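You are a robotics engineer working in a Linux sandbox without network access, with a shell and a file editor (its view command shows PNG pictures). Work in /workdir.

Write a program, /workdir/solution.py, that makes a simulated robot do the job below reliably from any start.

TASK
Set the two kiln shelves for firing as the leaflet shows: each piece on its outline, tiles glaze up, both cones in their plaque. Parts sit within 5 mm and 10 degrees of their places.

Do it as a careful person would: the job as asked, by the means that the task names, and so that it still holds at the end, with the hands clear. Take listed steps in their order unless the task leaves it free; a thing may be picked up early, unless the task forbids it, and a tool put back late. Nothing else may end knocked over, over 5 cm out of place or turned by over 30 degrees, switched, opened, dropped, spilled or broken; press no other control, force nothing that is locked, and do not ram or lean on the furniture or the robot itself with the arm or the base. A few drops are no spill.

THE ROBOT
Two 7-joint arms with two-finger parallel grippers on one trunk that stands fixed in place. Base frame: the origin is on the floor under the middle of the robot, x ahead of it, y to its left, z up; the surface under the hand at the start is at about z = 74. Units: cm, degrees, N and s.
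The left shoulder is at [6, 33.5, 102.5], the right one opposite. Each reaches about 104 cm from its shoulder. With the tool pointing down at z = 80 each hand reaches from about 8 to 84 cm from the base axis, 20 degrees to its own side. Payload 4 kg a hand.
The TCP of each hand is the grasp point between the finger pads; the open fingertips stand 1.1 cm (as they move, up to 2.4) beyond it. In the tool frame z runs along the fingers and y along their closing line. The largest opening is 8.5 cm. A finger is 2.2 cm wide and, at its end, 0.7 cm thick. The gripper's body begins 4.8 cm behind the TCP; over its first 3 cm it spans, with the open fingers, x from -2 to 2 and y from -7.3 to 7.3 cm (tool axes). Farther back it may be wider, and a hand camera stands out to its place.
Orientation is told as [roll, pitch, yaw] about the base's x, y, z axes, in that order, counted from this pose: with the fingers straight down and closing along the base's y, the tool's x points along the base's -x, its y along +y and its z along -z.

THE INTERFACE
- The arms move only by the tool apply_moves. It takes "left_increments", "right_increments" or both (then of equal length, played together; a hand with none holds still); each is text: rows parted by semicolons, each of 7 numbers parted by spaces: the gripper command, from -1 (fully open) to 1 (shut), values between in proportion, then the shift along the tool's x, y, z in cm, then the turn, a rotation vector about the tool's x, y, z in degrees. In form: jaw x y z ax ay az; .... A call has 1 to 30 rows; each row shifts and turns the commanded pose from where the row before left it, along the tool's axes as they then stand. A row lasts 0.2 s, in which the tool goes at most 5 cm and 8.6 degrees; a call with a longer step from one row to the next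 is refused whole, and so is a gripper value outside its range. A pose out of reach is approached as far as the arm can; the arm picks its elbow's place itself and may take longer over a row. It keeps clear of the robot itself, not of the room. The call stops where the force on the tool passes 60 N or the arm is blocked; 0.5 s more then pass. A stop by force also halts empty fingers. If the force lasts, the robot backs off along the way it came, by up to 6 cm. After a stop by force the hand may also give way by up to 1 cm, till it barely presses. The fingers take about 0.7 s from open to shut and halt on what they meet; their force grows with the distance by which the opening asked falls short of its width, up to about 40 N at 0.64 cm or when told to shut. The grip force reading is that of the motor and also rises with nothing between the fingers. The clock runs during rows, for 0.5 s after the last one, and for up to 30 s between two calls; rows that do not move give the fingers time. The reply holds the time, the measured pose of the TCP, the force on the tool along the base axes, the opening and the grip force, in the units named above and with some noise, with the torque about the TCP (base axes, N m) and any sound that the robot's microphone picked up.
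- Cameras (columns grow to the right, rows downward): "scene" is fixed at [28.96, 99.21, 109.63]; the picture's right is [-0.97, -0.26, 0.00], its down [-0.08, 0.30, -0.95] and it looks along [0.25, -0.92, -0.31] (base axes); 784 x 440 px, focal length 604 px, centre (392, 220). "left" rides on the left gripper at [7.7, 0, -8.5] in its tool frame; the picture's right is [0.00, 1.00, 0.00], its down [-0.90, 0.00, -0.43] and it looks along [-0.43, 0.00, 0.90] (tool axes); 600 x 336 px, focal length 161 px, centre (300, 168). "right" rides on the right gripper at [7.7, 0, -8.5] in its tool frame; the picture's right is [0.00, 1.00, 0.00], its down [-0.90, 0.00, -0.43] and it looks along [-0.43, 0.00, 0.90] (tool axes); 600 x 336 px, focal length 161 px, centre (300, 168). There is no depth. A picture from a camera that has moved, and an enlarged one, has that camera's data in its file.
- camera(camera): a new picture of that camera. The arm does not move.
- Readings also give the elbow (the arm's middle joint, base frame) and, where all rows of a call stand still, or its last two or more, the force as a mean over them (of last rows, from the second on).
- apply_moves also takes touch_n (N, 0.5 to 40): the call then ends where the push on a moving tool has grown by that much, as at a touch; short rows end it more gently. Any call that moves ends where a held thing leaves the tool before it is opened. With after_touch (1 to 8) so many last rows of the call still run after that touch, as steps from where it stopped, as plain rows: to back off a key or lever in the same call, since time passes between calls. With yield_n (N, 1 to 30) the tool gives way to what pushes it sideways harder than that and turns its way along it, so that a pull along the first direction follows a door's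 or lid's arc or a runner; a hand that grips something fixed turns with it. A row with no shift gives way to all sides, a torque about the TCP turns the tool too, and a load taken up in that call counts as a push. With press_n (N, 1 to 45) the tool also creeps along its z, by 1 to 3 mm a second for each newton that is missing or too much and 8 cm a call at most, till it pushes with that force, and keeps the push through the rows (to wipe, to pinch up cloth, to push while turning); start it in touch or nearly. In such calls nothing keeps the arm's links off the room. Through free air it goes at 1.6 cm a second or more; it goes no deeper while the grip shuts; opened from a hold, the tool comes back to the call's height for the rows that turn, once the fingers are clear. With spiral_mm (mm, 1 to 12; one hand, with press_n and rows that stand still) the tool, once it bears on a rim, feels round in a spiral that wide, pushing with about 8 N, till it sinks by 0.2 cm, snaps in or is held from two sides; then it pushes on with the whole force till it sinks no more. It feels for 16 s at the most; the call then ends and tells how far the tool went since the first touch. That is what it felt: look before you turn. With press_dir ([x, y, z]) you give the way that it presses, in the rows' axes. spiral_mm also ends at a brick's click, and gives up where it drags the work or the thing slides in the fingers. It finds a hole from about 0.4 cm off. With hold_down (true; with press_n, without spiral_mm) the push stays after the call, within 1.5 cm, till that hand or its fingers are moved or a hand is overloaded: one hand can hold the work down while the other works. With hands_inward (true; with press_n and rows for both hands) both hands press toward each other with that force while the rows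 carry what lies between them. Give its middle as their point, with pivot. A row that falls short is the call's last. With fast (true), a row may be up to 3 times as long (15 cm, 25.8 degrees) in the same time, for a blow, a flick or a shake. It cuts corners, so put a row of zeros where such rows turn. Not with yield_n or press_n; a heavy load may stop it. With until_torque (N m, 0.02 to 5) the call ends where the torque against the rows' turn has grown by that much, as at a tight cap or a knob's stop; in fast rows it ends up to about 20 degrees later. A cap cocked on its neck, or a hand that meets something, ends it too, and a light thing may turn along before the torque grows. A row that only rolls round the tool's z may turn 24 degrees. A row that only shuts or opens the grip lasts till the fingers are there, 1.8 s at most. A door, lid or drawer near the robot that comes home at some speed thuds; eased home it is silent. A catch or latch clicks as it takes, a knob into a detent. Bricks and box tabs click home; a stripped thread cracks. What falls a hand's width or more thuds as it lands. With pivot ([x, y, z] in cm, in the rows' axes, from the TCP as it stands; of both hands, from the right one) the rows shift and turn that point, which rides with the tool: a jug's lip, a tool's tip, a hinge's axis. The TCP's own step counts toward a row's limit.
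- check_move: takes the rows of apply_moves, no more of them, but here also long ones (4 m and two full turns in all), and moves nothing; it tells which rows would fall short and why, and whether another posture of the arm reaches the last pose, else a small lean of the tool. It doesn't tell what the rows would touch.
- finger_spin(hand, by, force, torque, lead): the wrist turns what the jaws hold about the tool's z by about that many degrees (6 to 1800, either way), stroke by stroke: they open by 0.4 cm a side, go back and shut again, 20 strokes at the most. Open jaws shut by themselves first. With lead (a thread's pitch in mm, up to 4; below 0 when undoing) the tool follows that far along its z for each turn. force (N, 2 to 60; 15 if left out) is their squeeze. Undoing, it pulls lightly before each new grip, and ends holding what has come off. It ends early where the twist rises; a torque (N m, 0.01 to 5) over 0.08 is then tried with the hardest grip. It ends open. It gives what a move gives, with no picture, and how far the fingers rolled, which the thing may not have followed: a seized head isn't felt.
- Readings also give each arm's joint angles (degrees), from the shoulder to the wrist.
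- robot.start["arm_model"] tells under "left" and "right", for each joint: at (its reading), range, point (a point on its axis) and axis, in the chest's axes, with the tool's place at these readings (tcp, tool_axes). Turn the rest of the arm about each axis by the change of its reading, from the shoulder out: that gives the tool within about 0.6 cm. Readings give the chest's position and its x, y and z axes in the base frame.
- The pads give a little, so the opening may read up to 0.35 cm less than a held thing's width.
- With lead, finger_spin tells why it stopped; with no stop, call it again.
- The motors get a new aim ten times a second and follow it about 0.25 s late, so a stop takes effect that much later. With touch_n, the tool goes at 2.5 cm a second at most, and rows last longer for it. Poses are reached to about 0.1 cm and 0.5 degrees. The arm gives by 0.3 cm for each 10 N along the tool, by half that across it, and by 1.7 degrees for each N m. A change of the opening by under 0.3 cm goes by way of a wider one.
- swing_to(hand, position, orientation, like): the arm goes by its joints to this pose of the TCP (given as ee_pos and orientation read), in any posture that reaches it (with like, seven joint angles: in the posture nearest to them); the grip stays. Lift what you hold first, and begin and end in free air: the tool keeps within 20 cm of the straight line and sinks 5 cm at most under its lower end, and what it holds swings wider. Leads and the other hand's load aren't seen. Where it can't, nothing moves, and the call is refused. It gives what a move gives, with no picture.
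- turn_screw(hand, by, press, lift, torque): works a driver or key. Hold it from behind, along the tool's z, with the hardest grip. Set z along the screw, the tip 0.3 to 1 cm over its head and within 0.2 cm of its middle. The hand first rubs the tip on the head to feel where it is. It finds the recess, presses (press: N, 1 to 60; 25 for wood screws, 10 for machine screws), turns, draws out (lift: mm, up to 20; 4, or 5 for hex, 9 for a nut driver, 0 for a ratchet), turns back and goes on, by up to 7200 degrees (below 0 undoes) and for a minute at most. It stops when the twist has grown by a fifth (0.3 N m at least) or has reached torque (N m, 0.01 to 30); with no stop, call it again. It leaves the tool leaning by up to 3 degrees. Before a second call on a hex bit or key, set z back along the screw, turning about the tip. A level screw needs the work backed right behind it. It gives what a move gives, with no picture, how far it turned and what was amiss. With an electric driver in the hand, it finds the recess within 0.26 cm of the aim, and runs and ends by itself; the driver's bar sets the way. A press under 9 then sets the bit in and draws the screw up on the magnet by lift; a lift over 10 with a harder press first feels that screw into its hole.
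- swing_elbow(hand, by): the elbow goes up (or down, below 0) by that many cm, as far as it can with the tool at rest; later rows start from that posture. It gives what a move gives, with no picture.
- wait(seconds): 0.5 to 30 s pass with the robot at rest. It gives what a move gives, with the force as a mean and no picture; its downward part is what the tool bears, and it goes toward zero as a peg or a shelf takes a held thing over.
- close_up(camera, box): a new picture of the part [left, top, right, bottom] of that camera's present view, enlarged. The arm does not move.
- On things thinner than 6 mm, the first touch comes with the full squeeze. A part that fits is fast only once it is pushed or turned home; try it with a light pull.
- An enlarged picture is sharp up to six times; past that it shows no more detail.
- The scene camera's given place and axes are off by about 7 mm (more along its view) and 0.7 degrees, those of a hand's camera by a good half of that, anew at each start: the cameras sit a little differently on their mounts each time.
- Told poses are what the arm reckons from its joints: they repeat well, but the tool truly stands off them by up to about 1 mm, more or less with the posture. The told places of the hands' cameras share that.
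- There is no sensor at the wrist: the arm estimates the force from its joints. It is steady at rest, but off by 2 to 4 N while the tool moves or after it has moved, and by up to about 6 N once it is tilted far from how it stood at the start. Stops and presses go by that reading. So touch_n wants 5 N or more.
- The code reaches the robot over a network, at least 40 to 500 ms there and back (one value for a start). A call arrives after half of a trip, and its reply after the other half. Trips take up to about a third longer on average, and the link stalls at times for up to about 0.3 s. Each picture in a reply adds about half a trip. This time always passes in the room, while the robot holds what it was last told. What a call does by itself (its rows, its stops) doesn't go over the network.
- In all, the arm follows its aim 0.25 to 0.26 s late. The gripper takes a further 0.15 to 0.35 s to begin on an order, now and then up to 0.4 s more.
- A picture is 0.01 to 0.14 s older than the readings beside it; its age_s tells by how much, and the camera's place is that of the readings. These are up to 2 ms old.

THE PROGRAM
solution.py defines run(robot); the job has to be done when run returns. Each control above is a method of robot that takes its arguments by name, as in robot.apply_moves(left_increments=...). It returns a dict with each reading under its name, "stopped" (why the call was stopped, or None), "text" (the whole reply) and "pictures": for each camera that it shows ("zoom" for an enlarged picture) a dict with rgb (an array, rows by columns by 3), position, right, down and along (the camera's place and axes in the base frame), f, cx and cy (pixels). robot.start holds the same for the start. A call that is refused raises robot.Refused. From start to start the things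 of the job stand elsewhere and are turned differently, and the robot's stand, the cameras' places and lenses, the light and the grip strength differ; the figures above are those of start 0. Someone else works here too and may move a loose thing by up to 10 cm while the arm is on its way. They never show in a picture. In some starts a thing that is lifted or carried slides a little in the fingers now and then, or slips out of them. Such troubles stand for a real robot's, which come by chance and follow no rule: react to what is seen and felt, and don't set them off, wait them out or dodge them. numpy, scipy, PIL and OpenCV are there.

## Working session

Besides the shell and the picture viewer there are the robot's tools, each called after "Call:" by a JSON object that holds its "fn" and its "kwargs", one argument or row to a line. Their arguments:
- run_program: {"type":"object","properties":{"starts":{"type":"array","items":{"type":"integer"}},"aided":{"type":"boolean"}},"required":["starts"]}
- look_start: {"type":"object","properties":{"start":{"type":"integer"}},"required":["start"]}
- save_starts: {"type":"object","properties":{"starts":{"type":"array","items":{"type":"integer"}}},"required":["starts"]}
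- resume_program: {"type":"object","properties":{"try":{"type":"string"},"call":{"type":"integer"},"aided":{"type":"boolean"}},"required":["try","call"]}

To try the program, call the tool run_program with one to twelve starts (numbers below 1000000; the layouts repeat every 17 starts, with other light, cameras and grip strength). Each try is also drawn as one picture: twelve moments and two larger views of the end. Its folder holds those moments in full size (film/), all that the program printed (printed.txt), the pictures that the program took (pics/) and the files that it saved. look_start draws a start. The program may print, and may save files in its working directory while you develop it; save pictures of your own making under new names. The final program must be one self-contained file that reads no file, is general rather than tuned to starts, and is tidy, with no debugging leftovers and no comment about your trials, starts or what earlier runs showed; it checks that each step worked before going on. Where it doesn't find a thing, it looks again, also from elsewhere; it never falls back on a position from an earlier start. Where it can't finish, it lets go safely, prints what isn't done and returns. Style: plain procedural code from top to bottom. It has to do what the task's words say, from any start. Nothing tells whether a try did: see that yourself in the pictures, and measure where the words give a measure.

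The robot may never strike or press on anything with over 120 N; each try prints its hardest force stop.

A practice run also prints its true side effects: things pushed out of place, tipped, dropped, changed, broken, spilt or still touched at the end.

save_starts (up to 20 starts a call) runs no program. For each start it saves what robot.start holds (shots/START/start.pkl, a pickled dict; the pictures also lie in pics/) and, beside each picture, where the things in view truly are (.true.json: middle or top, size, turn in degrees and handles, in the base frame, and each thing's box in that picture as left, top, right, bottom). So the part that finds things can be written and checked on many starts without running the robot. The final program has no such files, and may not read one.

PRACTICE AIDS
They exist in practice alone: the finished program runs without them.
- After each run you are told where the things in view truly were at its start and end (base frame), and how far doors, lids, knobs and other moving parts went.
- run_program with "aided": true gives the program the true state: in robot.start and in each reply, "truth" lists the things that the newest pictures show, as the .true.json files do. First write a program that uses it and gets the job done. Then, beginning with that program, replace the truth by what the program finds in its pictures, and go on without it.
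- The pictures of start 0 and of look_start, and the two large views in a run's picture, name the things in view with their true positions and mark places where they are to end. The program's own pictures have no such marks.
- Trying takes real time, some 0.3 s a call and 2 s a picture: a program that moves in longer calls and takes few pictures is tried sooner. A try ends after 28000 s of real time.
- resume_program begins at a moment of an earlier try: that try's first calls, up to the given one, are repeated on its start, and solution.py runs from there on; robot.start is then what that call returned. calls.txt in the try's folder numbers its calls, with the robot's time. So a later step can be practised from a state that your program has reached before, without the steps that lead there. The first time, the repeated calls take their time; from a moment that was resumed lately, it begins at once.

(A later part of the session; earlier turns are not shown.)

```bash
cd /workdir && cat build.sh && wc -l src/* && cat src/p1_geom.py src/p2_things.py src/p3_move.py
```

```text
#!/bin/bash
# ./build.sh [final]
cd /workdir
if [ "$1" = final ]; then cat src/p*.py | grep -v '^ *LOG\.append' | python3 -c "import sys;print(sys.stdin.read().replace('LOG = []\n\n\n','').rstrip())" > solution.py
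else cat src/p*.py dev.py $1 > solution.py; fi
python3 -m py_compile solution.py && wc -l solution.py
  135 src/p1_geom.py
  177 src/p2_things.py
  171 src/p3_move.py
  185 src/p4_see.py
  236 src/p5_find.py
  155 src/p6_plan.py
  386 src/p7_pieces.py
  176 src/p8_shelf.py
   34 src/p9_run.py
 1655 total
"""Loads two kiln shelves as the leaflet shows: hexagons, props, upper shelf, plaque, tiles and cones.

The hand cameras find every piece. Each one is looked at before it is picked, again in the fingers over
its outline, and once more after it is let go. Both hands together carry the upper shelf.
"""
from contextlib import suppress
from functools import lru_cache
from itertools import product

import cv2
import numpy as np
from scipy.optimize import nnls
from scipy.spatial import ConvexHull
from scipy.spatial.transform import Rotation

# ---------------------------------------------------------------- poses (4 x 4 matrices; cm and degrees)

UP = np.array([0.0, 0.0, 1.0])
inv = np.linalg.inv
norm = np.linalg.norm


def pose(x=0.0, y=0.0, z=0.0, yaw=0.0, pitch=0.0, roll=0.0):
    T = np.eye(4)
    T[:3, :3] = Rotation.from_euler("xyz", [roll, pitch, yaw], degrees=True).as_matrix()
    T[:3, 3] = x, y, z
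    return T


def twist(v):
    """The pose of a shift and a rotation vector."""
    T = np.eye(4)
    T[:3, :3] = Rotation.from_rotvec(v[3:], degrees=True).as_matrix()
    T[:3, 3] = v[:3]
    return T


def untwist(T):
    return np.r_[T[:3, 3], Rotation.from_matrix(T[:3, :3]).as_rotvec(degrees=True)]


def apart(A, B):
    """The distance and the angle between two poses."""
    return norm(untwist(inv(A) @ B).reshape(2, 3), axis=1)


def moved(T, shift):
    T = T.copy()
    T[:3, 3] += shift
    return T


def carry(T, points):
    return np.asarray(points) @ T[:3, :3].T + T[:3, 3]


def bearing(way):
    return np.degrees(np.arctan2(way[1], way[0]))


def heading(angle):
    return np.array([np.cos(np.radians(angle)), np.sin(np.radians(angle)), 0.0])


def tilt_of(T):
    return np.degrees(np.arccos(np.clip(T[2, 2], -1, 1)))


def wrap(angle, period=360.0):
    return (angle + period / 2) % period - period / 2


def tool_pose(x, y, z, facing, pitch=0.0, roll=0.0):
    """Fingers down, the camera on the side `facing`; pitch swings the fingertips toward that side."""
    return pose(x, y, z, facing, -pitch, roll + 180)


def tool_numbers(T):
    roll, pitch, facing = Rotation.from_matrix(T[:3, :3]).as_euler("xyz", degrees=True)
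    return np.r_[T[:3, 3], facing, -pitch, wrap(roll - 180)]


# ---------------------------------------------------------------- convex solids

def rect(length, width, z, x=0.0, y=0.0):
    return np.array([[x + a * length / 2, y + b * width / 2, z] for a, b in ((1, 1), (-1, 1), (-1, -1), (1, -1))])


def polygon(sides, radius, z, x=0.0, y=0.0):
    a = np.arange(sides) * 2 * np.pi / sides
    return np.c_[x + radius * np.cos(a), y + radius * np.sin(a), np.full(sides, z)]


def ring(corners):
    return list(zip(corners, np.roll(corners, -1, axis=0)))


def prism(foot, top):
    return ring(foot) + ring(top) + list(zip(foot, top))


def solid(*corners):
    corners = np.vstack(corners)
    return {"corners": corners, "planes": np.unique(ConvexHull(corners).equations.round(6), axis=0)}


def placed(T, solids):
    back = inv(T)
    return [{"corners": carry(T, s["corners"]), "planes": s["planes"] @ back} for s in solids]


def levels(solids):
    """The lowest and the highest z of the solids."""
    z = np.concatenate([s["corners"][:, 2] for s in solids])
    return z.min(), z.max()


def beyond_faces(solids, others):
    """For each pair, how far the other solid lies outside the face that parts them best."""
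    planes = np.vstack([s["planes"] for s in solids])
    heights = planes[:, :3] @ np.vstack([s["corners"] for s in others]).T + planes[:, 3:]
    least = np.minimum.reduceat(heights, np.cumsum([0] + [len(s["corners"]) for s in others[:-1]]), axis=1)
    return np.maximum.reduceat(least, np.cumsum([0] + [len(s["planes"]) for s in solids[:-1]]), axis=0)


def distances(solids, others):
    """The gap between each pair of solids: exact where it is small, else a lower bound."""
    gaps = np.maximum(beyond_faces(solids, others), beyond_faces(others, solids).T)
    for i, k in zip(*np.nonzero(gaps < 1.5)):
        links = (solids[i]["corners"][:, None] - others[k]["corners"]).reshape(-1, 3)
        mix = nnls(np.vstack([links.T, np.ones(len(links))]), np.r_[0, 0, 0, 1.0], maxiter=1000)[0]
        gaps[i, k] = norm(mix @ links) / mix.sum()
    return gaps


# ---------------------------------------------------------------- the kit (origins at the middle of the foot)

def dots(segments, spacing):
    """Points along the segments, with the segments' directions."""
    points, ways = [], []
    for a, b in segments:
        n = max(1, round(norm(b - a) / spacing) - 1)
        points += [a + (b - a) * (k + 1) / (n + 1) for k in range(n)]
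        ways += [(b - a) / norm(b - a)] * n
    return np.array(points).reshape(-1, 3), np.array(ways).reshape(-1, 3)


def shape(solids, edges=(), lines=(), bevels=(), rims=(), feet=(), spacing=0.3, **facts):
    """A form: its solids, and what to look for in pictures.

    Lines are drawn ones, bevels show only in outline, rims are brighter on their inner side and feet darker."""
    groups = edges, lines, bevels, rims, feet
    points, ways = dots([segment for group in groups for segment in group], spacing)
    sort = np.repeat(["edge", "line", "bevel", "rim", "foot"], [len(dots(group, spacing)[0]) for group in groups])
    return {"solids": solids, "opaque": solids, "painted": [s["corners"] for s in solids],
            "points": points, "ways": ways, "sort": sort, **facts}


def shelf_shape(length, width, height, outlines):
    top = rect(length, width, height)
    lines = [line for outline in outlines for line in ring(outline + height * UP)]
    return shape([solid(top, rect(length, width, 0))], rims=ring(top), lines=lines, spacing=0.7,
                 size=(length, width, height), turns=2)


def tile_shape(foot, top, **facts):
    """A bare wall up to the rim, then glaze, with a bevel from the shoulder to the top."""
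    rim, shoulder = foot + 0.72 * UP, foot + 0.88 * UP
    return shape([solid(foot, shoulder, top)], bevels=ring(shoulder) + ring(top), rims=ring(rim), feet=ring(foot),
                 painted=[np.vstack([rim, top])], foot=foot, bite=0.22, **facts)


HEXAGON_SPOTS = [(0, 3.342), (0, -3.342), *product((5.786, -5.786), [0]), *product((5.786, -5.786), (6.684, -6.684))]
PROP_SPOTS = list(product((11.77, -11.77), (5.586, -5.586)))
LINER_SPOTS = [(8.278, 4.19), (-8.278, -4.19)]
OBLONG_SPOTS = [(8.278, -3.591), (-8.278, 3.591)]
POCKET_SPOTS = [(2.8, 0), (-2.8, 0)]
STAND_HEIGHT = 3.5
PROP = rect(2.69, 2.69, 0), rect(2.69, 2.69, 5.05)
PLAQUE = rect(11.2, 3.4, 0), rect(11.2, 3.4, 1.2)
POCKETS = [edge for s in POCKET_SPOTS for edge in ring(rect(3.34, 2.74, 1.2, *s)) + ring(rect(2.94, 2.34, 1, *s))]
CARD = np.array([[15.2, 21.05, 26.5], [0, 21.05, 0.3], [0, -21.05, 0.3], [15.2, -21.05, 26.5]])
CONE_BASE = rect(2.77, 2.17, 0), rect(2.77, 2.17, 1.92)
CONE_SPIRE = polygon(3, 0.77, 1.92, 0.11), polygon(3, 0.26, 6.18, 0.6)

# turns: how many ways round it fits. holds: the camera's side and the width between the fingers.
# bite: the fingertips' height over its foot. slack: how far from its middle it may be held.
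FORMS = {
    "bottom shelf": shelf_shape(30, 22, 2.2, [polygon(6, 3.077, 0, *s) for s in HEXAGON_SPOTS]
                                + [rect(3.04, 3.04, 0, *s) for s in PROP_SPOTS]),
    "upper shelf": shelf_shape(28, 15, 1.5, [rect(3.64, 11.42, 0)] + [rect(10.42, 2.14, 0, *s) for s in LINER_SPOTS]
                               + [rect(10.42, 5.335, 0, *s) for s in OBLONG_SPOTS]),
    "hexagon": tile_shape(polygon(6, 2.91, 0), polygon(6, 2.81, 1.03),
                          turns=6, holds=[(a, 5.08) for a in range(0, 360, 60)], slack=[0]),
    "liner": tile_shape(rect(10.12, 1.86, 0), rect(9.94, 1.68, 1.03),
                        turns=2, holds=[(0, 1.9), (180, 1.9)], slack=[0, 2, -2, 3.8, -3.8]),
    "oblong": tile_shape(rect(10.12, 5.04, 0), rect(9.94, 4.86, 1.03),
                         turns=2, holds=[(0, 5.08), (180, 5.08)], slack=[0, 2, -2]),
    "prop": shape([solid(*PROP)], prism(*PROP) + ring(polygon(12, 0.66, 5.05)),
                  turns=4, holds=[(a, 2.8) for a in range(0, 360, 90)], bite=2.0, slack=[0]),
    "plaque": shape([solid(*PLAQUE)], prism(*PLAQUE) + POCKETS, opaque=[solid(PLAQUE[0], PLAQUE[0] + UP)],
                    foot=PLAQUE[0], turns=2, holds=[(0, 3.4), (180, 3.4)], bite=0.22, slack=[0, 2, -2]),
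    "cone": shape([solid(*CONE_BASE), solid(*CONE_SPIRE)], prism(*CONE_BASE) + prism(*CONE_SPIRE)[3:], spacing=0.2,
                  turns=1, holds=[(0, 2.2), (180, 2.2), (90, 2.8), (270, 2.8)], bite=1.05, slack=[0]),
    "stand": shape([solid(rect(17.5, 12, 0), rect(17.5, 12, STAND_HEIGHT))]),
    "leaflet": shape([solid(rect(20.4, 42.1, 0, 10.2), CARD)], rims=ring(CARD)[:3], spacing=1.5),
    "wall": shape([solid(rect(4, 300, 0, 22.2), rect(4, 300, 80, 22.2))]),
}

# What each kind of piece goes on, and where on it.
SEATS = {
    "hexagon": ("bottom shelf", [pose(*s, 2.2) for s in HEXAGON_SPOTS]),
    "prop": ("bottom shelf", [pose(*s, 2.2) for s in PROP_SPOTS]),
    "upper shelf": ("bottom shelf", [pose(z=7.28)]),
    "plaque": ("upper shelf", [pose(z=1.5, yaw=90)]),
    "liner": ("upper shelf", [pose(*s, 1.5) for s in LINER_SPOTS]),
    "oblong": ("upper shelf", [pose(*s, 1.5) for s in OBLONG_SPOTS]),
    "cone": ("plaque", [pose(*s, 0.52) for s in POCKET_SPOTS]),
}
PIECES = ("prop", "plaque", "cone", "oblong", "liner", "hexagon")


def radius_of(kind):
    return norm(FORMS[kind]["solids"][0]["corners"][:, :2], axis=1).max()


# ---------------------------------------------------------------- the robot

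SIDE = {"left": 1, "right": -1}
UPPER_ARM, FOREARM, WRIST_TO_TCP = 42.1, 31.4, 31.0
EASY_POSTURE = [-36, 27, 0, 84, 0, 69, 36]
FULL_GAP = 8.5
HAND_BODY = [solid(rect(6, 6, -5.85), polygon(8, 4.8, -11), polygon(8, 4.8, -35), rect(3, 4, -8.5, -5)),
             solid(rect(6, 6, -12.5, 7), rect(3, 5, -7, 8))]


def fingertip(gap):
    """How far the fingertips stand beyond the TCP."""
    return np.sqrt(5.75 ** 2 - (gap / 2 - 0.57) ** 2) - 3.3


@lru_cache(None)
def hand_solids(gap):
    """Both fingers with their links, then the palm and, last, the camera; in the tool's frame."""
    g, tip = gap / 2, fingertip(gap)
    bars = [(1.1, (g, tip), (g + 0.75, tip), (g, tip - 3.8), (g + 0.75, tip - 3.8)),
            (0.9, (g + 0.3, tip - 1.4), (g + 1.4, tip - 1.9), (g + 3.1, tip - 4.9), (g + 3.1, tip - 5.6), (g + 0.3, tip - 5)),
            (1.95, (g + 0.15, tip - 4.2), (g + 0.8, tip - 3.8), (g + 1.4, tip - 4.5), (2.2, -8), (0.7, -7.4)),
            (1.4, (g + 2, tip - 5), (g + 3.1, tip - 5), (6.9, -8.5), (6.2, -9.4), (3, -9))]
    finger = [solid([[s * half, y, z] for y, z in corners for s in (1, -1)]) for half, *corners in bars]
    return finger + placed(pose(yaw=180), finger) + HAND_BODY


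def hand_at(T, gap):
    return placed(T, hand_solids(round(min(gap, FULL_GAP), 1)))


# ---------------------------------------------------------------- what is known so far

ARMS = {hand: {"mount": np.eye(4), "load": [], "asked": FULL_GAP, "missed": []} for hand in SIDE}
TABLE = {"z": 74.0}
THINGS = []


def all_of(kind):
    return [thing for thing in THINGS if thing["kind"] == kind]


def the(kind):
    return next(iter(all_of(kind)), None)


def set_pose(thing, T):
    """A thing's bulk reaches down to the table: what is clear of it can be lowered there from above."""
    solids = placed(T, FORMS[thing["kind"]]["solids"])
    bulk = [solid(s["corners"] + 0.1 * UP, s["corners"] * [1, 1, 0]) for s in solids]
    thing.update(T=T, solids=solids, bulk=bulk)


def remember(kind, T, **facts):
    THINGS.append({"kind": kind, "lost": False, "seat": None, **facts})
    set_pose(THINGS[-1], T)
    return THINGS[-1]


def others(*things):
    return [other for other in THINGS if not any(other is thing for thing in things)]


def load_on(thing):
    """What is seated on this thing."""
    return [other for other in THINGS if other["seat"] is not None and SEATS[other["kind"]][0] == thing["kind"]]


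def set_pose_with_load(thing, T):
    for other in load_on(thing):
        set_pose_with_load(other, T @ inv(thing["T"]) @ other["T"])
    set_pose(thing, T)


def forget(*things):
    THINGS[:] = others(*things)


def seats_of(kinds):
    return [(kind, seat) for kind in kinds for seat in range(len(SEATS[kind][1]))]


def solids_of(things):
    return [s for thing in things for s in thing["solids"]]


# ---------------------------------------------------------------- moving the arms

def take_readings(reply):
    for hand, arm in ARMS.items():
        arm["at"] = pose(*reply[hand + "_ee_pos"], *reply[hand + "_orientation"][::-1]) @ pose(pitch=180)
        arm["gap"] = reply[hand + "_finger_gap"]
        arm["force"] = np.array(reply[hand + "_contact_force"])
        arm["joints"] = reply[hand + "_joint angles"]
        arm["elbow"] = np.array(reply[hand + "_elbow"])


def shoulder(hand):
    return np.array([6.0, 33.5 * SIDE[hand], 102.5])


def raised_elbow(hand, T):
    """Where the wrist is for this tool pose, and the elbow at its highest."""
    wrist = T[:3, 3] - WRIST_TO_TCP * T[:3, 2]
    span = norm(wrist - shoulder(hand))
    along = (wrist - shoulder(hand)) / span
    over = UP - along * along[2]
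    cosine = min(1, (UPPER_ARM ** 2 + span ** 2 - FOREARM ** 2) / (2 * UPPER_ARM * span))
    return wrist, shoulder(hand) + UPPER_ARM * (cosine * along + np.sqrt(1 - cosine ** 2) * over / norm(over))


def strain(hand, T, leeway=0.0):
    """A cost for how near this pose takes the arm to the ends of its joints; infinite beyond them."""
    wrist, elbow = raised_elbow(hand, T)
    span = norm(wrist - shoulder(hand))
    forearm = (wrist - elbow) / norm(wrist - elbow)
    outward = heading(bearing(wrist - shoulder(hand)))
    inward = outward * forearm[2] - UP * (forearm @ outward)
    bend = np.degrees(np.arctan2(inward @ T[:3, 2], forearm @ T[:3, 2]))
    turn = abs(bearing(forearm @ T[:3, :3]))
    if not (27 - leeway < span < 72 + leeway / 2 and 8 - 10 * leeway < bend < 112 and turn < 155 + 5 * leeway):
        return np.inf
    if any(np.abs(T - missed).max() < 1 and np.abs(T - missed)[:3, :3].max() < 0.1 for missed in ARMS[hand]["missed"]):
        return np.inf
    return max(0, span - 67, 33 - span) + max(0, 25 - bend, bend - 100) / 4 + (turn / 90) ** 3


def leg(hand, A, B, pace=1.0):
    """The poses, one for each row, from A to B. The hand turns the way that its last joint allows."""
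    a, b = tool_numbers(A), tool_numbers(B)
    for numbers, T in ((a, A), (b, B)):
        outward = bearing(raised_elbow(hand, T)[0] - shoulder(hand))
        if apart(T, ARMS[hand]["aim"]).max() < 1:
            outward -= SIDE[hand] * ARMS[hand]["joints"][6]
        numbers[3] = outward + wrap(numbers[3] - outward)
    if abs(wrap(b[3] - a[3])) < 15:
        b[3] = a[3] + wrap(b[3] - a[3])
    rows = int(np.ceil(max(norm(b[:3] - a[:3]) / 4.8, norm(b[3:] - a[3:]) / 7.5, 0.01) / pace))
    return [tool_pose(*(a + (b - a) * (k + 1) / rows)) for k in range(rows)]


def through(hand, *poses, pace=1.0):
    """The rows from where the hand is through these poses."""
    stops = [ARMS[hand]["aim"], *poses]
    return [T for A, B in zip(stops, stops[1:]) for T in leg(hand, A, B, pace)]


def rows_text(hand, path):
    arm = ARMS[hand]
    jaw = np.clip(1 - 2 * arm["asked"] / FULL_GAP, -1, 1)
    steps = [untwist(inv(A) @ B) for A, B in zip([arm["aim"], *path], path)]
    return ";".join(" ".join(f"{v:.4f}" for v in [jaw, *step]) for step in steps)


def play(robot, paths, **options):
    """Move each hand along its path. Tells whether all of them got to the end."""
    for first in range(0, max(map(len, paths.values())), 30):
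        parts = {hand: path[first:first + 30] for hand, path in paths.items()}
        reply = robot.apply_moves(**{hand + "_increments": rows_text(hand, part) for hand, part in parts.items()}, **options)
        take_readings(reply)
        cut_short = bool(reply["stopped"]) or "out of reach" in reply["text"]
        for hand, part in parts.items():
            arm = ARMS[hand]
            if hand + " hand out of reach" in reply["text"]:
                arm["missed"].append(paths[hand][-1])
            share = 1 if cut_short else 0 if len(paths) == 2 else 0.3
            arm["aim"] = part[-1] @ twist(share * untwist(inv(part[-1]) @ arm["at"]))
        if cut_short:
            return False
    return True


def go(robot, hand, *poses, pace=1.0, **options):
    return play(robot, {hand: through(hand, *poses, pace=pace)}, **options)


def set_gap(robot, hand, gap):
    ARMS[hand]["asked"] = gap
    return play(robot, {hand: [ARMS[hand]["aim"]] * 3})


def gaps_to(solids, things):
    """How near the solids come to each of the things."""
    if not things:
        return np.zeros(0)
    gaps = distances(solids, [s for thing in things for s in thing["bulk"]]).min(axis=0)
    return np.minimum.reduceat(gaps, np.cumsum([0] + [len(thing["bulk"]) for thing in things[:-1]]))


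def way_cost(hand, stops, gap):
    """A cost for going through these poses, which grows steeply when the way is tight or out of reach."""
    path = [T for A, B in zip(stops, stops[1:]) for T in leg(hand, A, B, 0.5)]
    effort = np.minimum([strain(hand, T, leeway=1) for T in path], 90).max()
    room = 1.5
    for T in path:
        body = hand_at(T, gap) + placed(T, ARMS[hand]["load"])
        room = min([room, *gaps_to(body, THINGS)])
        if room < 0.1:
            break
    return effort + np.interp(room, (0, 0.5, 1.5), (200, 30, 0)) + 0.05 * len(path)


def travel(robot, hand, goal, gap=None):
    """Rise no higher than is needed to clear everything, cross over, and come down to the goal."""
    arm = ARMS[hand]
    start = arm["aim"]
    arm["asked"] = arm["asked"] if gap is None else gap
    middle = (start[:3, 3] + goal[:3, 3]) / 2
    easy = shoulder(hand) + 58 * heading(bearing(middle - shoulder(hand)))
    detours = [[], [(start, middle)], [(goal, middle)], [(start, easy), (goal, easy)]]
    lowest = max(goal[2, 3], min(start[2, 3], TABLE["z"] + 18))
    best, least = None, np.inf
    for slanting, rise, detour in product((False, True), (0, 1.5, 3, 4.5, 6, 8, 11, 15), detours):
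        cost = rise + 2 * len(detour) + 12 * slanting
        if cost < least:
            spots = [(start, start[:3, 3]), *detour, (goal, goal[:3, 3])]
            stops = [moved(T, np.r_[spot[:2], lowest + rise] - T[:3, 3]) for T, spot in spots]
            if slanting or start[2, 3] > stops[0][2, 3]:
                stops[0] = start
            cost += way_cost(hand, stops, max(arm["asked"], arm["gap"]))
            if cost < least:
                best, least = stops, cost
    return go(robot, hand, best[0], *best, goal, goal)


def lift_elbow(robot, hand):
    sag = raised_elbow(hand, ARMS[hand]["at"])[1][2] - ARMS[hand]["elbow"][2]
    if sag > 1.5:
        take_readings(robot.swing_elbow(hand=hand, by=float(sag)))


def twisted(hand):
    """Whether the arm has drifted into a posture that leaves its joints little room."""
    joints = np.array(ARMS[hand]["joints"])
    return joints[1] < 0 or np.abs(joints[[0, 2, 4]]).max() > 105


def park(robot, hand):
    """Bring the hand to its place at the side, with the arm in its easy posture."""
    arm, rest = ARMS[hand], tool_pose(45, 62 * SIDE[hand], TABLE["z"] + 24, 0)
    if apart(arm["aim"], rest)[0] > 2:
        lift_elbow(robot, hand)
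        travel(robot, hand, rest)
    if (twisted(hand) or apart(arm["aim"], rest)[0] > 2) and arm["at"][2, 3] > TABLE["z"] + 18:
        with suppress(robot.Refused):
            take_readings(robot.swing_to(hand=hand, position=rest[:3, 3].tolist(), orientation=[0, 0, 180], like=EASY_POSTURE))
            arm.update(aim=arm["at"], missed=[])


def take_turn(robot, hand):
    """Get the other hand out of the way, and this arm's elbow up."""
    park(robot, "left" if hand == "right" else "right")
    if twisted(hand):
        park(robot, hand)
    lift_elbow(robot, hand)
```

```bash
cd /workdir && cat src/p4_see.py src/p5_find.py
```

```text
# ---------------------------------------------------------------- pictures, and fitting forms to their edges

def make_view(hand, picture):
    arm, told = ARMS[hand], np.eye(4)
    axes = np.c_[picture["right"], picture["down"], picture["along"]]
    told[:3] = np.c_[Rotation.from_matrix(axes).as_matrix(), picture["position"]]
    arm["at"] = told @ inv(arm.setdefault("camera", inv(arm["at"]) @ told))
    hands = [s for a in ARMS.values() for s in hand_at(a["at"], a["gap"])[:-1 if a is arm else None]]
    return {"hand": hand, "told": told, "hands": hands, "f": picture["f"],
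            "centre": np.array([picture["cx"], picture["cy"]]) - 0.5,
            "image": cv2.GaussianBlur(np.asarray(picture["rgb"], np.float32), (0, 0), 0.9)}


def look(robot, hand):
    return make_view(hand, robot.camera(camera=hand)["pictures"][hand])


def look_closely(robot, hand, solids):
    """An enlarged picture of these solids."""
    whole = {**ARMS[hand]["first view"], "told": ARMS[hand]["at"] @ ARMS[hand]["camera"]}
    size = np.array(whole["image"].shape[1::-1])
    uv = project(whole, np.vstack([s["corners"] for s in solids])).clip(0, size)
    half = size / 2 * np.clip(((np.ptp(uv, axis=0) + 30) / size).max(), 0.3, 1)
    middle = np.clip((uv.min(axis=0) + uv.max(axis=0)) / 2, half, size - half)
    box = [int(round(v)) for v in (*(middle - half), *(middle + half))]
    return make_view(hand, robot.close_up(camera=hand, box=box)["pictures"]["zoom"])


def eye(view):
    return view["told"] @ ARMS[view["hand"]]["mount"]


def project(view, points):
    local = carry(inv(eye(view)), points)
    return view["centre"] + view["f"] * local[..., :2] / np.maximum(local[..., 2:], 0.1)


def cast(view, pixel, z):
    """Where the ray through this pixel meets the level z."""
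    E = eye(view)
    ray = E[:3, :3] @ np.r_[(pixel - view["centre"]) / view["f"], 1]
    return E[:3, 3] + ray * (z - E[2, 3]) / min(ray[2], -0.02)


def sample(image, pixels):
    flat = pixels.reshape(-1, pixels.shape[-2], 2).astype(np.float32)
    return cv2.remap(image, flat, None, cv2.INTER_LINEAR, borderMode=cv2.BORDER_REPLICATE).reshape(pixels.shape[:-1] + image.shape[2:])


def hidden(origin, points, solids, grow):
    """Which points lie behind the solids, grown by that much, as seen from the origin."""
    planes = np.vstack([s["planes"] for s in solids])
    firsts = np.cumsum([0] + [len(s["planes"]) for s in solids[:-1]])
    rate = (points - origin) @ planes[:, :3].T
    t = (grow - planes[:, :3] @ origin - planes[:, 3]) / np.where(np.abs(rate) < 1e-9, 1e-9, rate)
    enter = np.maximum.reduceat(np.where(rate < 0, t, 0), firsts, axis=1)
    leave = np.minimum.reduceat(np.where(rate >= 0, t, 1), firsts, axis=1)
    return (np.maximum(enter, 0) < np.minimum(leave, 1)).any(axis=1)


def in_sight(view, points, screens=()):
    uv = project(view, points)
    inside = np.all((uv > 6) & (uv < np.array(view["image"].shape[1::-1]) - 7), axis=1)
    return inside & ~hidden(eye(view)[:3, 3], points, [*view["hands"], *screens], 0.08)


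def find_edges(view, form, T, reach, screens=()):
    """For each visible edge point, the strongest edge or drawn line within `reach` cm across it."""
    points, origin = carry(T, form["points"]), eye(view)[:3, 3]
    tested = np.where(form["sort"][:, None] == "bevel", 2 * points - origin, points)
    seen = in_sight(view, points, screens) & ~hidden(origin, tested, placed(T, form["opaque"]), -0.01)
    if seen.sum() < 3:
        return None
    points = points[seen]
    uv = project(view, points)
    way = project(view, points + 0.01 * form["ways"][seen] @ T[:3, :3].T) - uv
    normal = way[:, ::-1] * [1, -1] / np.maximum(norm(way, axis=1, keepdims=True), 1e-9)
    scale = carry(inv(eye(view)), points)[:, 2] / view["f"]
    span = np.maximum(reach / scale, 1.5)
    steps = np.arange(-np.ceil(span.max()) - 2, np.ceil(span.max()) + 2.1, 0.5)
    profile = sample(view["image"], uv[:, None] + normal[:, None] * steps[:, None])
    change, sort = profile[:, 4:-2] - profile[:, 2:-4], form["sort"][seen, None]
    edge_on = np.abs(((project(view, points + 0.7 * T[:3, 2]) - uv) * normal).sum(axis=1, keepdims=True)) < 2.5
    step = norm(change, axis=2) * (edge_on | (sort != np.where(change.sum(axis=2) > 0, "foot", "rim")))
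    line = (profile[:, 6:] + profile[:, :-6] - 2 * profile[:, 3:-3]).mean(axis=2)
    response = np.where(sort == "line", line, step)
    offsets, inner = steps[4:-4], response[:, 1:-1]
    peaks = (inner >= response[:, :-2]) & (inner > response[:, 2:]) & (np.abs(offsets) <= span[:, None])
    merit = peaks * np.sqrt(np.maximum(inner, 0)) * np.exp(-(offsets / span[:, None]) ** 2)
    best = merit.argmax(axis=1)
    a, b, c = (response[np.arange(len(best)), best + k] for k in range(3))
    offset = offsets[best] + 0.25 * np.clip((a - c) / np.minimum(a - 2 * b + c, -1e-6), -1, 1)
    return {"view": view, "points": form["points"][seen], "seen": seen, "pixels": uv + normal * offset[:, None],
            "normal": normal * scale[:, None], "weight": (merit.max(axis=1) > 0) * np.clip((b - 2) / 10, 0, 1)}


def misses(found, T):
    """How far, in cm, the form's edges at this pose lie from those found."""
    return np.concatenate([((project(e["view"], carry(T, e["points"])) - e["pixels"]) * e["normal"]).sum(axis=1)
                           for e in found])


def solve(residuals, weight, x, spread, noise):
    """Robust least squares, each unknown drawn toward zero according to its spread."""
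    free = np.flatnonzero(spread)
    prior = 1 / np.asarray(spread, float)[free] ** 2
    for _ in range(2):
        r = residuals(x)
        J = np.array([(residuals(x + 0.01 * np.eye(len(x))[k]) - r) / 0.01 for k in free]).T
        w = weight / (1 + (r / noise) ** 2) / 0.1 ** 2
        x[free] -= np.linalg.solve(J.T @ (J * w[:, None]) + np.diag(prior), J.T @ (w * r) + prior * x[free])
    return x


LEVEL = (1, 1, 0, 0, 0, 15)


def refine(views, kind, T, screens=(), spread=LEVEL, frame=None, reaches=(0.45, 0.3, 0.2, 0.12, 0.1)):
    """Fit a pose to the edges, as far as `spread` frees each shift and turn along the frame's axes.

    Returns it with the share of the visible edge points that agree."""
    frame = pose(*T[:3, 3]) if frame is None else frame
    start, x = inv(frame) @ T, np.zeros(6)
    for reach in reaches:
        found = [e for e in (find_edges(v, FORMS[kind], frame @ twist(x) @ start, reach, screens) for v in views) if e]
        if sum(len(e["weight"]) for e in found) < 12:
            return T, 0.0
        weight = np.concatenate([e["weight"] for e in found])
        x = solve(lambda y: misses(found, frame @ twist(y) @ start), weight, x, spread, reach / 2)
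    T = frame @ twist(x) @ start
    allowed = np.maximum(0.075, 0.7 * np.concatenate([norm(e["normal"], axis=1) for e in found]))
    return T, np.mean((np.abs(misses(found, T)) < allowed) & (weight > 0.25))


def closeness(view, kind, T):
    """How exactly the form's edges at this pose lie on those of the picture, from 0 to 1."""
    edges = find_edges(view, FORMS[kind], T, 0.1)
    return np.mean((edges["weight"] > 0.25) / (1 + (misses([edges], T) / 0.04) ** 2)) if edges else 0.0


def refine_widely(views, kind, T, spread, screens=()):
    """The best of the fits begun at this pose and round about it."""
    best = T, 0.0
    for x, y in product((0, 1.1, -1.1), repeat=2):
        fit = refine(views, kind, T @ pose(x, y), screens, spread, reaches=(1, 0.7, 0.4, 0.2, 0.1))
        best = max(best, fit, key=lambda fit: fit[1])
        if best[1] > 0.88:
            break
    return best


def refine_finely(views, kind, T, screens=()):
    """A level fit that does not rest on a wrong edge close beside the right one."""
    best = refine(views, kind, T, screens)
    turn = np.degrees(0.2 / radius_of(kind))
    for _ in range(2):
        around = best[0]
        for x, y, yaw in np.vstack([np.eye(3), -np.eye(3)]) * [0.2, 0.2, turn] if 0.3 < best[1] < 0.96 else ():
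            fit = refine(views, kind, around @ pose(x, y, 0, yaw), screens, reaches=(0.12, 0.1, 0.1))
            best = fit if fit[1] > best[1] + 0.01 else best
        if best[0] is around:
            break
    return best


def fit_mount(views, shelf):
    """Fit how the camera really sits on its hand, and the shelf's pose. Tells whether all the views then agree."""
    arm, kind, start, x = ARMS[views[0]["hand"]], shelf["kind"], shelf["T"], np.zeros(10)

    def apply(y):
        arm["mount"] = twist(y[:6])
        return start @ pose(*y[6:])

    poses = [refine_widely([view], kind, apply(x), (1, 1, 1, 1, 1, 3))[0] for view in views]
    for reach, noise in ((0.15, 2), (0.3, 0.15), (0.2, 0.1), (0.12, 0.06), (0.1, 0.05)):
        found = [e for e in (find_edges(view, FORMS[kind], T, reach) for view, T in zip(views, poses)) if e]
        weight = np.concatenate([e["weight"] for e in found])
        x = solve(lambda y: misses(found, apply(y)), weight, x, [0.5] * 3 + [0.6] * 3 + [5, 5, 1, 5], noise)
        poses = [apply(x)] * len(views)
    set_pose(shelf, poses[0])
    fits = [refine([view], kind, shelf["T"]) for view in views]
    LOG.append(("mount", x.round(2), [(apart(T, shelf["T"])[0].round(2), share.round(2)) for T, share in fits]))
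    return all(share > 0.7 and apart(T, shelf["T"])[0] < 0.25 for T, share in fits)


# ---------------------------------------------------------------- finding things

def paint(view, corner_sets, grow=0):
    """The pixels covered by the convex hulls of these sets of corners."""
    mask = np.zeros(view["image"].shape[:2], np.uint8)
    back = inv(eye(view))
    for corners in corner_sets:
        local = carry(back, corners)
        ahead, behind = local[local[:, 2] > 0.5], local[local[:, 2] <= 0.5, None]
        if len(ahead):
            cuts = ahead + (behind - ahead) * (0.5 - ahead[:, 2:]) / (behind - ahead)[..., 2:]
            local = np.vstack([ahead, cuts.reshape(-1, 3)])
            uv = view["centre"] + view["f"] * local[:, :2] / local[:, 2:]
            cv2.fillConvexPoly(mask, cv2.convexHull(np.int32(uv * 8)), 255, cv2.LINE_AA, 3)
    return cv2.dilate(mask, np.ones((2 * grow + 1,) * 2, np.uint8)) > 250


def cover(view, solids, grow=0):
    return paint(view, [s["corners"] for s in solids], grow)


def silhouette(view, kind, T, grow=0):
    return paint(view, [carry(T, corners) for corners in FORMS[kind]["painted"]], grow)


def shelves():
    return all_of("bottom shelf") + all_of("upper shelf")


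def sort_colours(view):
    """Add to the view which pixels have each kind's colour, judged against the table's."""
    spots = np.array(list(product(range(30, 78, 2), range(-50, 51, 2), [TABLE["z"]])))
    spots = spots[in_sight(view, spots, solids_of(THINGS))]
    if len(spots) > 10:
        TABLE[view["hand"]] = np.median(sample(view["image"], project(view, spots)), axis=0)
    ratio = (view["image"] + 4) / (TABLE[view["hand"]] + 4)
    grey = ratio.mean(axis=2)
    red, blue, light = (ratio[..., 0] - ratio[..., 1]) / grey, (ratio[..., 2] - ratio[..., 1]) / grey, np.log(grey)
    hue, strength = np.degrees(np.arctan2(-blue, red)), np.hypot(red, blue)
    lit = ratio.max(axis=2) > 0.4
    warm = lit & (strength > 0.24)
    pale = (light > 0.2) & (strength < 0.35) & (light + 2 * (red - blue) > 0.5)
    pink = (light > np.where(red > 0.11, -0.45, 0.1)) & (strength < 0.3) & (red > 0.05) & (red + blue > -0.01)
    for shelf in shelves():
        top = paint(view, [shelf["solids"][0]["corners"][:4]], 2)
        bare = top & pale & ~cover(view, solids_of(t for t in THINGS if t["kind"] in PIECES))
        if bare.sum() > 50:
            pink &= ~top | (red + blue > np.median((red + blue)[bare]) + 0.045)
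    masks = {"hexagon": pink, "prop": warm & (hue > 58) & (hue < 90), "cone": warm & (hue > 27) & (hue < 52),
             "plaque": warm & (hue > 10) & (hue < 30), "liner": lit & (blue > 0.2) & (red > 0.05),
             "oblong": (light > 0.1) & (red < -0.05) & (blue < -0.05), "pale": pale,
             "table": (strength < np.where(light < -0.6, 0.25, 0.15)) & ~pale & (light > -1.6)}
    view["colours"] = {name: cv2.medianBlur(mask.astype(np.uint8), 3) > 0 for name, mask in masks.items()}
    hands = cover(view, view["hands"], 2) | (cover(view, view["hands"], 14) & (light < -1.3))
    view["blind"] = np.pad(hands[1:-1, 1:-1], 1, constant_values=True)
    return view


def best_rectangle(views, z, length, width, angles):
    """The pose of the pale rectangle that stands out best on the level z, and how well (up to 2)."""
    xs, ys = np.arange(20, 98, 0.5), np.arange(-65, 65, 0.5)
    grid = np.stack(np.meshgrid(xs, ys, [z], indexing="ij"), axis=-1)[:, :, 0]
    votes = [sample(np.float32((2 * v["colours"]["pale"] - 1) * ~v["blind"]), project(v, grid)) for v in views]
    plan = np.sum(votes, axis=0) / np.maximum(np.abs(votes).sum(axis=0), 1)
    offsets = np.dstack(np.mgrid[-50:51, -50:51]) * 0.5
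    fits = []
    for angle in angles:
        u, v = offsets @ heading(angle)[:2], offsets @ heading(angle + 90)[:2]
        out = np.maximum(np.abs(u) - length / 2, np.abs(v) - width / 2)
        inside, around = (out < 0) & (out > -3), (out > 0) & (out < 2)
        score = cv2.filter2D(plan, -1, inside / inside.sum() - around / around.sum(), borderType=cv2.BORDER_CONSTANT)
        i, k = np.unravel_index(score.argmax(), score.shape)
        fits.append((pose(xs[i], ys[k], z, angle), score[i, k]))
    return max(fits, key=lambda fit: fit[1])


def fit_shelf(views, kind, T, screens=()):
    """A shelf's pose near this one and on the same level, if its edges and outlines are there; else None."""
    fits = [refine_widely([v], kind, T, (1, 1, 0.5, 0, 0, 10), screens) for v in views
            if in_sight(v, carry(T, FORMS[kind]["points"])).mean() > 0.6]
    found, share = max(fits, key=lambda fit: fit[1], default=(T, 0))
    return moved(found, (T[2, 3] - found[2, 3]) * UP) if share > 0.45 else None


def find_shelf(views, kind, foot):
    """The pose of a shelf whose underside is at that level, or None."""
    length, width, height = FORMS[kind]["size"]
    return fit_shelf(views, kind, moved(best_rectangle(views, foot + height, length, width, range(0, 180, 3))[0], -height * UP))


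def find_leaflet(views):
    """The pose at which the card's edges stand out best against the table, or None."""
    form, spots, fits = FORMS["leaflet"], np.array(list(product(range(66, 96), range(-28, 29), [TABLE["z"]]))), []
    inward = 0.8 * np.cross([-0.87, 0, 0.5], form["ways"])
    lights = [np.where(view["blind"], np.nan, np.log(view["image"].mean(axis=2) + 4)) for view in views]
    for yaw in range(-14, 15, 2):
        sides = [spots[:, None] + carry(pose(yaw=yaw), form["points"] + way * inward) for way in (1, -1)]
        contrast = [np.subtract(*(sample(light, project(view, side)) for side in sides)) for view, light in zip(views, lights)]
        score = np.nansum(np.clip(np.hstack(contrast) / 0.4, -1, 1), axis=1) / len(inward)
        fits.append((pose(*spots[score.argmax()], yaw), score.max()))
    T, score = max(fits, key=lambda fit: fit[1])
    LOG.append(("leaflet", score))
    return T if score > 0.9 else None


def floor_at(point):
    """The level of what a piece would lie on here."""
    tops = [levels(s["solids"])[1] for s in shelves()
            if np.all(np.abs(carry(inv(s["T"]), point)[:2]) < np.array(FORMS[s["kind"]]["size"][:2]) / 2)]
    return max(tops, default=TABLE["z"])


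def evidence(view, kind, floor, things):
    """+1 where the picture has this kind's colour, -1 where not, 0 where one of the things may be in the way."""
    tall = [t for t in things if levels(t["solids"])[1] > floor + 0.5]
    alike = [t for t in tall if t["kind"] == kind or t["kind"] not in PIECES]
    sides = cover(view, solids_of(shelves()), 2) & ~paint(view, [s["solids"][0]["corners"][:4] for s in shelves()])
    unclear = view["blind"] | cover(view, solids_of(alike), 2) | sides
    return np.where(view["colours"][kind], 1, -1 * ~cover(view, solids_of(tall), 1)).astype(np.float32) * ~unclear


def agreement(view, kind, T, signs):
    """The share of a piece that is in plain view, and how much of that has its colour."""
    corners = project(view, carry(T, np.vstack(FORMS[kind]["painted"])))
    if np.any(corners < 0) or np.any(corners > view["image"].shape[1::-1]):
        return 0, 0
    inside = signs[silhouette(view, kind, T)]
    return np.mean(inside != 0), np.sum(inside > 0) / max(np.sum(inside != 0), 1)


def match(view, kind, T, signs):
    """Slide the silhouette over the evidence. Gives the best pose on the same level, and its score."""
    shadow = silhouette(view, kind, T).astype(np.uint8)
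    x, y, w, h = cv2.boundingRect(shadow)
    if not w:
        return T, -np.inf
    pad = max(w, h) // 2
    window = signs[max(y - pad, 0):y + h + pad, max(x - pad, 0):x + w + pad]
    scores = cv2.matchTemplate(window, np.float32(shadow[y:y + h, x:x + w]), cv2.TM_CCORR)
    _, score, _, corner = cv2.minMaxLoc(scores)
    middle = carry(T, np.vstack(FORMS[kind]["painted"]).mean(axis=0))
    shift = np.array(corner) - [min(x, pad), min(y, pad)]
    return moved(T, cast(view, project(view, middle) + shift, middle[2]) - middle), score


def fit_piece(view, kind, pixel, floor, signs, things):
    """The pose of a piece of this kind that shows at that pixel, or None."""
    form, fits = FORMS[kind], []
    for yaw in range(0, 360 // form["turns"], 12):
        T = pose(yaw=yaw)
        middle = carry(T, np.vstack(form["painted"]).mean(axis=0))
        fits.append(match(view, kind, moved(T, cast(view, pixel, floor + middle[2]) - middle), signs))
    fits.sort(key=lambda fit: -fit[1])
    screens = solids_of(t for t in things if levels(t["solids"])[1] > floor + 0.5)
    fits = [refine([view], kind, match(view, kind, T, signs)[0], screens) for T, _ in fits[:8 if kind == "cone" else 2]]
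    T, share = max(fits, key=lambda fit: fit[1] + agreement(view, kind, fit[0], signs)[1])
    plain, coloured = agreement(view, kind, T, signs)
    body = cover(view, placed(T, form["solids"]), 2)
    around = cover(view, placed(T, form["solids"]), 5) & ~body & (signs != 0)
    ground = view["colours"]["table" if floor == TABLE["z"] else "pale"] & (signs < 0)
    LOG.append((kind, T[:3, 3].round(1), np.round([plain, coloured, share, ground[around].mean() if around.any() else -1], 2)))
    if plain > 0.55 and coloured > 0.7 and share > 0.5 and ground[around].sum() > 0.5 * around.sum() \
            and abs(floor_at(T[:3, 3]) - floor) < 0.1:
        return T


LOG = []


def range_to(view, T):
    return norm(T[:3, 3] - eye(view)[:3, 3])


def doubt_pieces(view):
    """Mark the pieces that are not where they were; measure those that are nearer than before."""
    for piece in [t for t in THINGS if t["kind"] in PIECES and range_to(view, t["T"]) < 50]:
        signs = evidence(view, piece["kind"], levels(piece["solids"])[0], others(piece))
        plain, coloured = agreement(view, piece["kind"], piece["T"], signs)
        if plain > 0.5:
            piece["lost"] = coloured < 0.5 and (piece["T"][2, 3] > TABLE["z"] + 1 or
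                                                refine([view], piece["kind"], piece["T"], screens_for(piece))[1] < 0.85)
        if plain > 0.7 and not piece["lost"] and range_to(view, piece["T"]) < 0.8 * piece["range"]:
            measure(view, piece)


def doubt_shelves(view):
    """Mark a shelf that is in plain view but whose edges are not where they were."""
    for shelf in [s for s in shelves() if range_to(view, s["T"]) < 40]:
        if in_sight(view, carry(shelf["T"], FORMS[shelf["kind"]]["points"]), screens_for(shelf)).mean() > 0.6:
            shelf["lost"] = fit_shelf([view], shelf["kind"], shelf["T"], screens_for(shelf)) is None
            LOG.append(("shelf lost", shelf["kind"])) if shelf["lost"] else 0


def find_pieces(view):
    """Add the pieces that the picture shows and that are not yet known."""
    for kind, floor in product(PIECES, [TABLE["z"]] + [levels(s["solids"])[1] for s in shelves()]):
        known = [t for t in THINGS if not t["lost"]]
        signs = evidence(view, kind, floor, known)
        _, _, sizes, middles = cv2.connectedComponentsWithStats(cv2.morphologyEx(
            np.uint8(signs > 0), cv2.MORPH_OPEN, np.ones((3, 3), np.uint8)))
        for area, pixel in zip(sizes[1:, 4], middles[1:]):
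            T = pose(*cast(view, pixel, floor + 1) - UP)
            if area < 30 or range_to(view, T) > 55 or abs(T[1, 3]) > 68 or abs(floor_at(T[:3, 3]) - floor) > 0.1:
                continue
            if 0.3 < area / max(silhouette(view, kind, T).sum(), 1) < 3.5:
                T = fit_piece(view, kind, pixel, floor, signs, known)
                if T is not None:
                    lost = [t for t in all_of(kind) if t["lost"]]
                    forget(*sorted(lost, key=lambda t: apart(t["T"], T)[0])[:1])
                    known.append(remember(kind, T, range=range_to(view, T)))
                    signs = evidence(view, kind, floor, known)


def screens_for(thing):
    return solids_of(t for t in others(thing) if not t["lost"] and levels(t["solids"])[1] > levels(thing["solids"])[0] + 0.5)


def measure(view, thing, screens=()):
    """Fit a known thing to its edges in this view. Tells whether they are there."""
    T, share = refine_finely([view], thing["kind"], thing["T"], [*screens, *screens_for(thing)])
    LOG.append(("measure " + thing["kind"], T[:3, 3].round(2), np.round([*apart(T, thing["T"]), share], 2)))
    if share > 0.5:
        set_pose_with_load(thing, T)
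        thing["range"] = range_to(view, T)
    return share > 0.5


def study(view):
    """Bring what is known up to date with this picture."""
    sort_colours(view)
    doubt_shelves(view)
    doubt_pieces(view)
    find_pieces(view)
    return view
```

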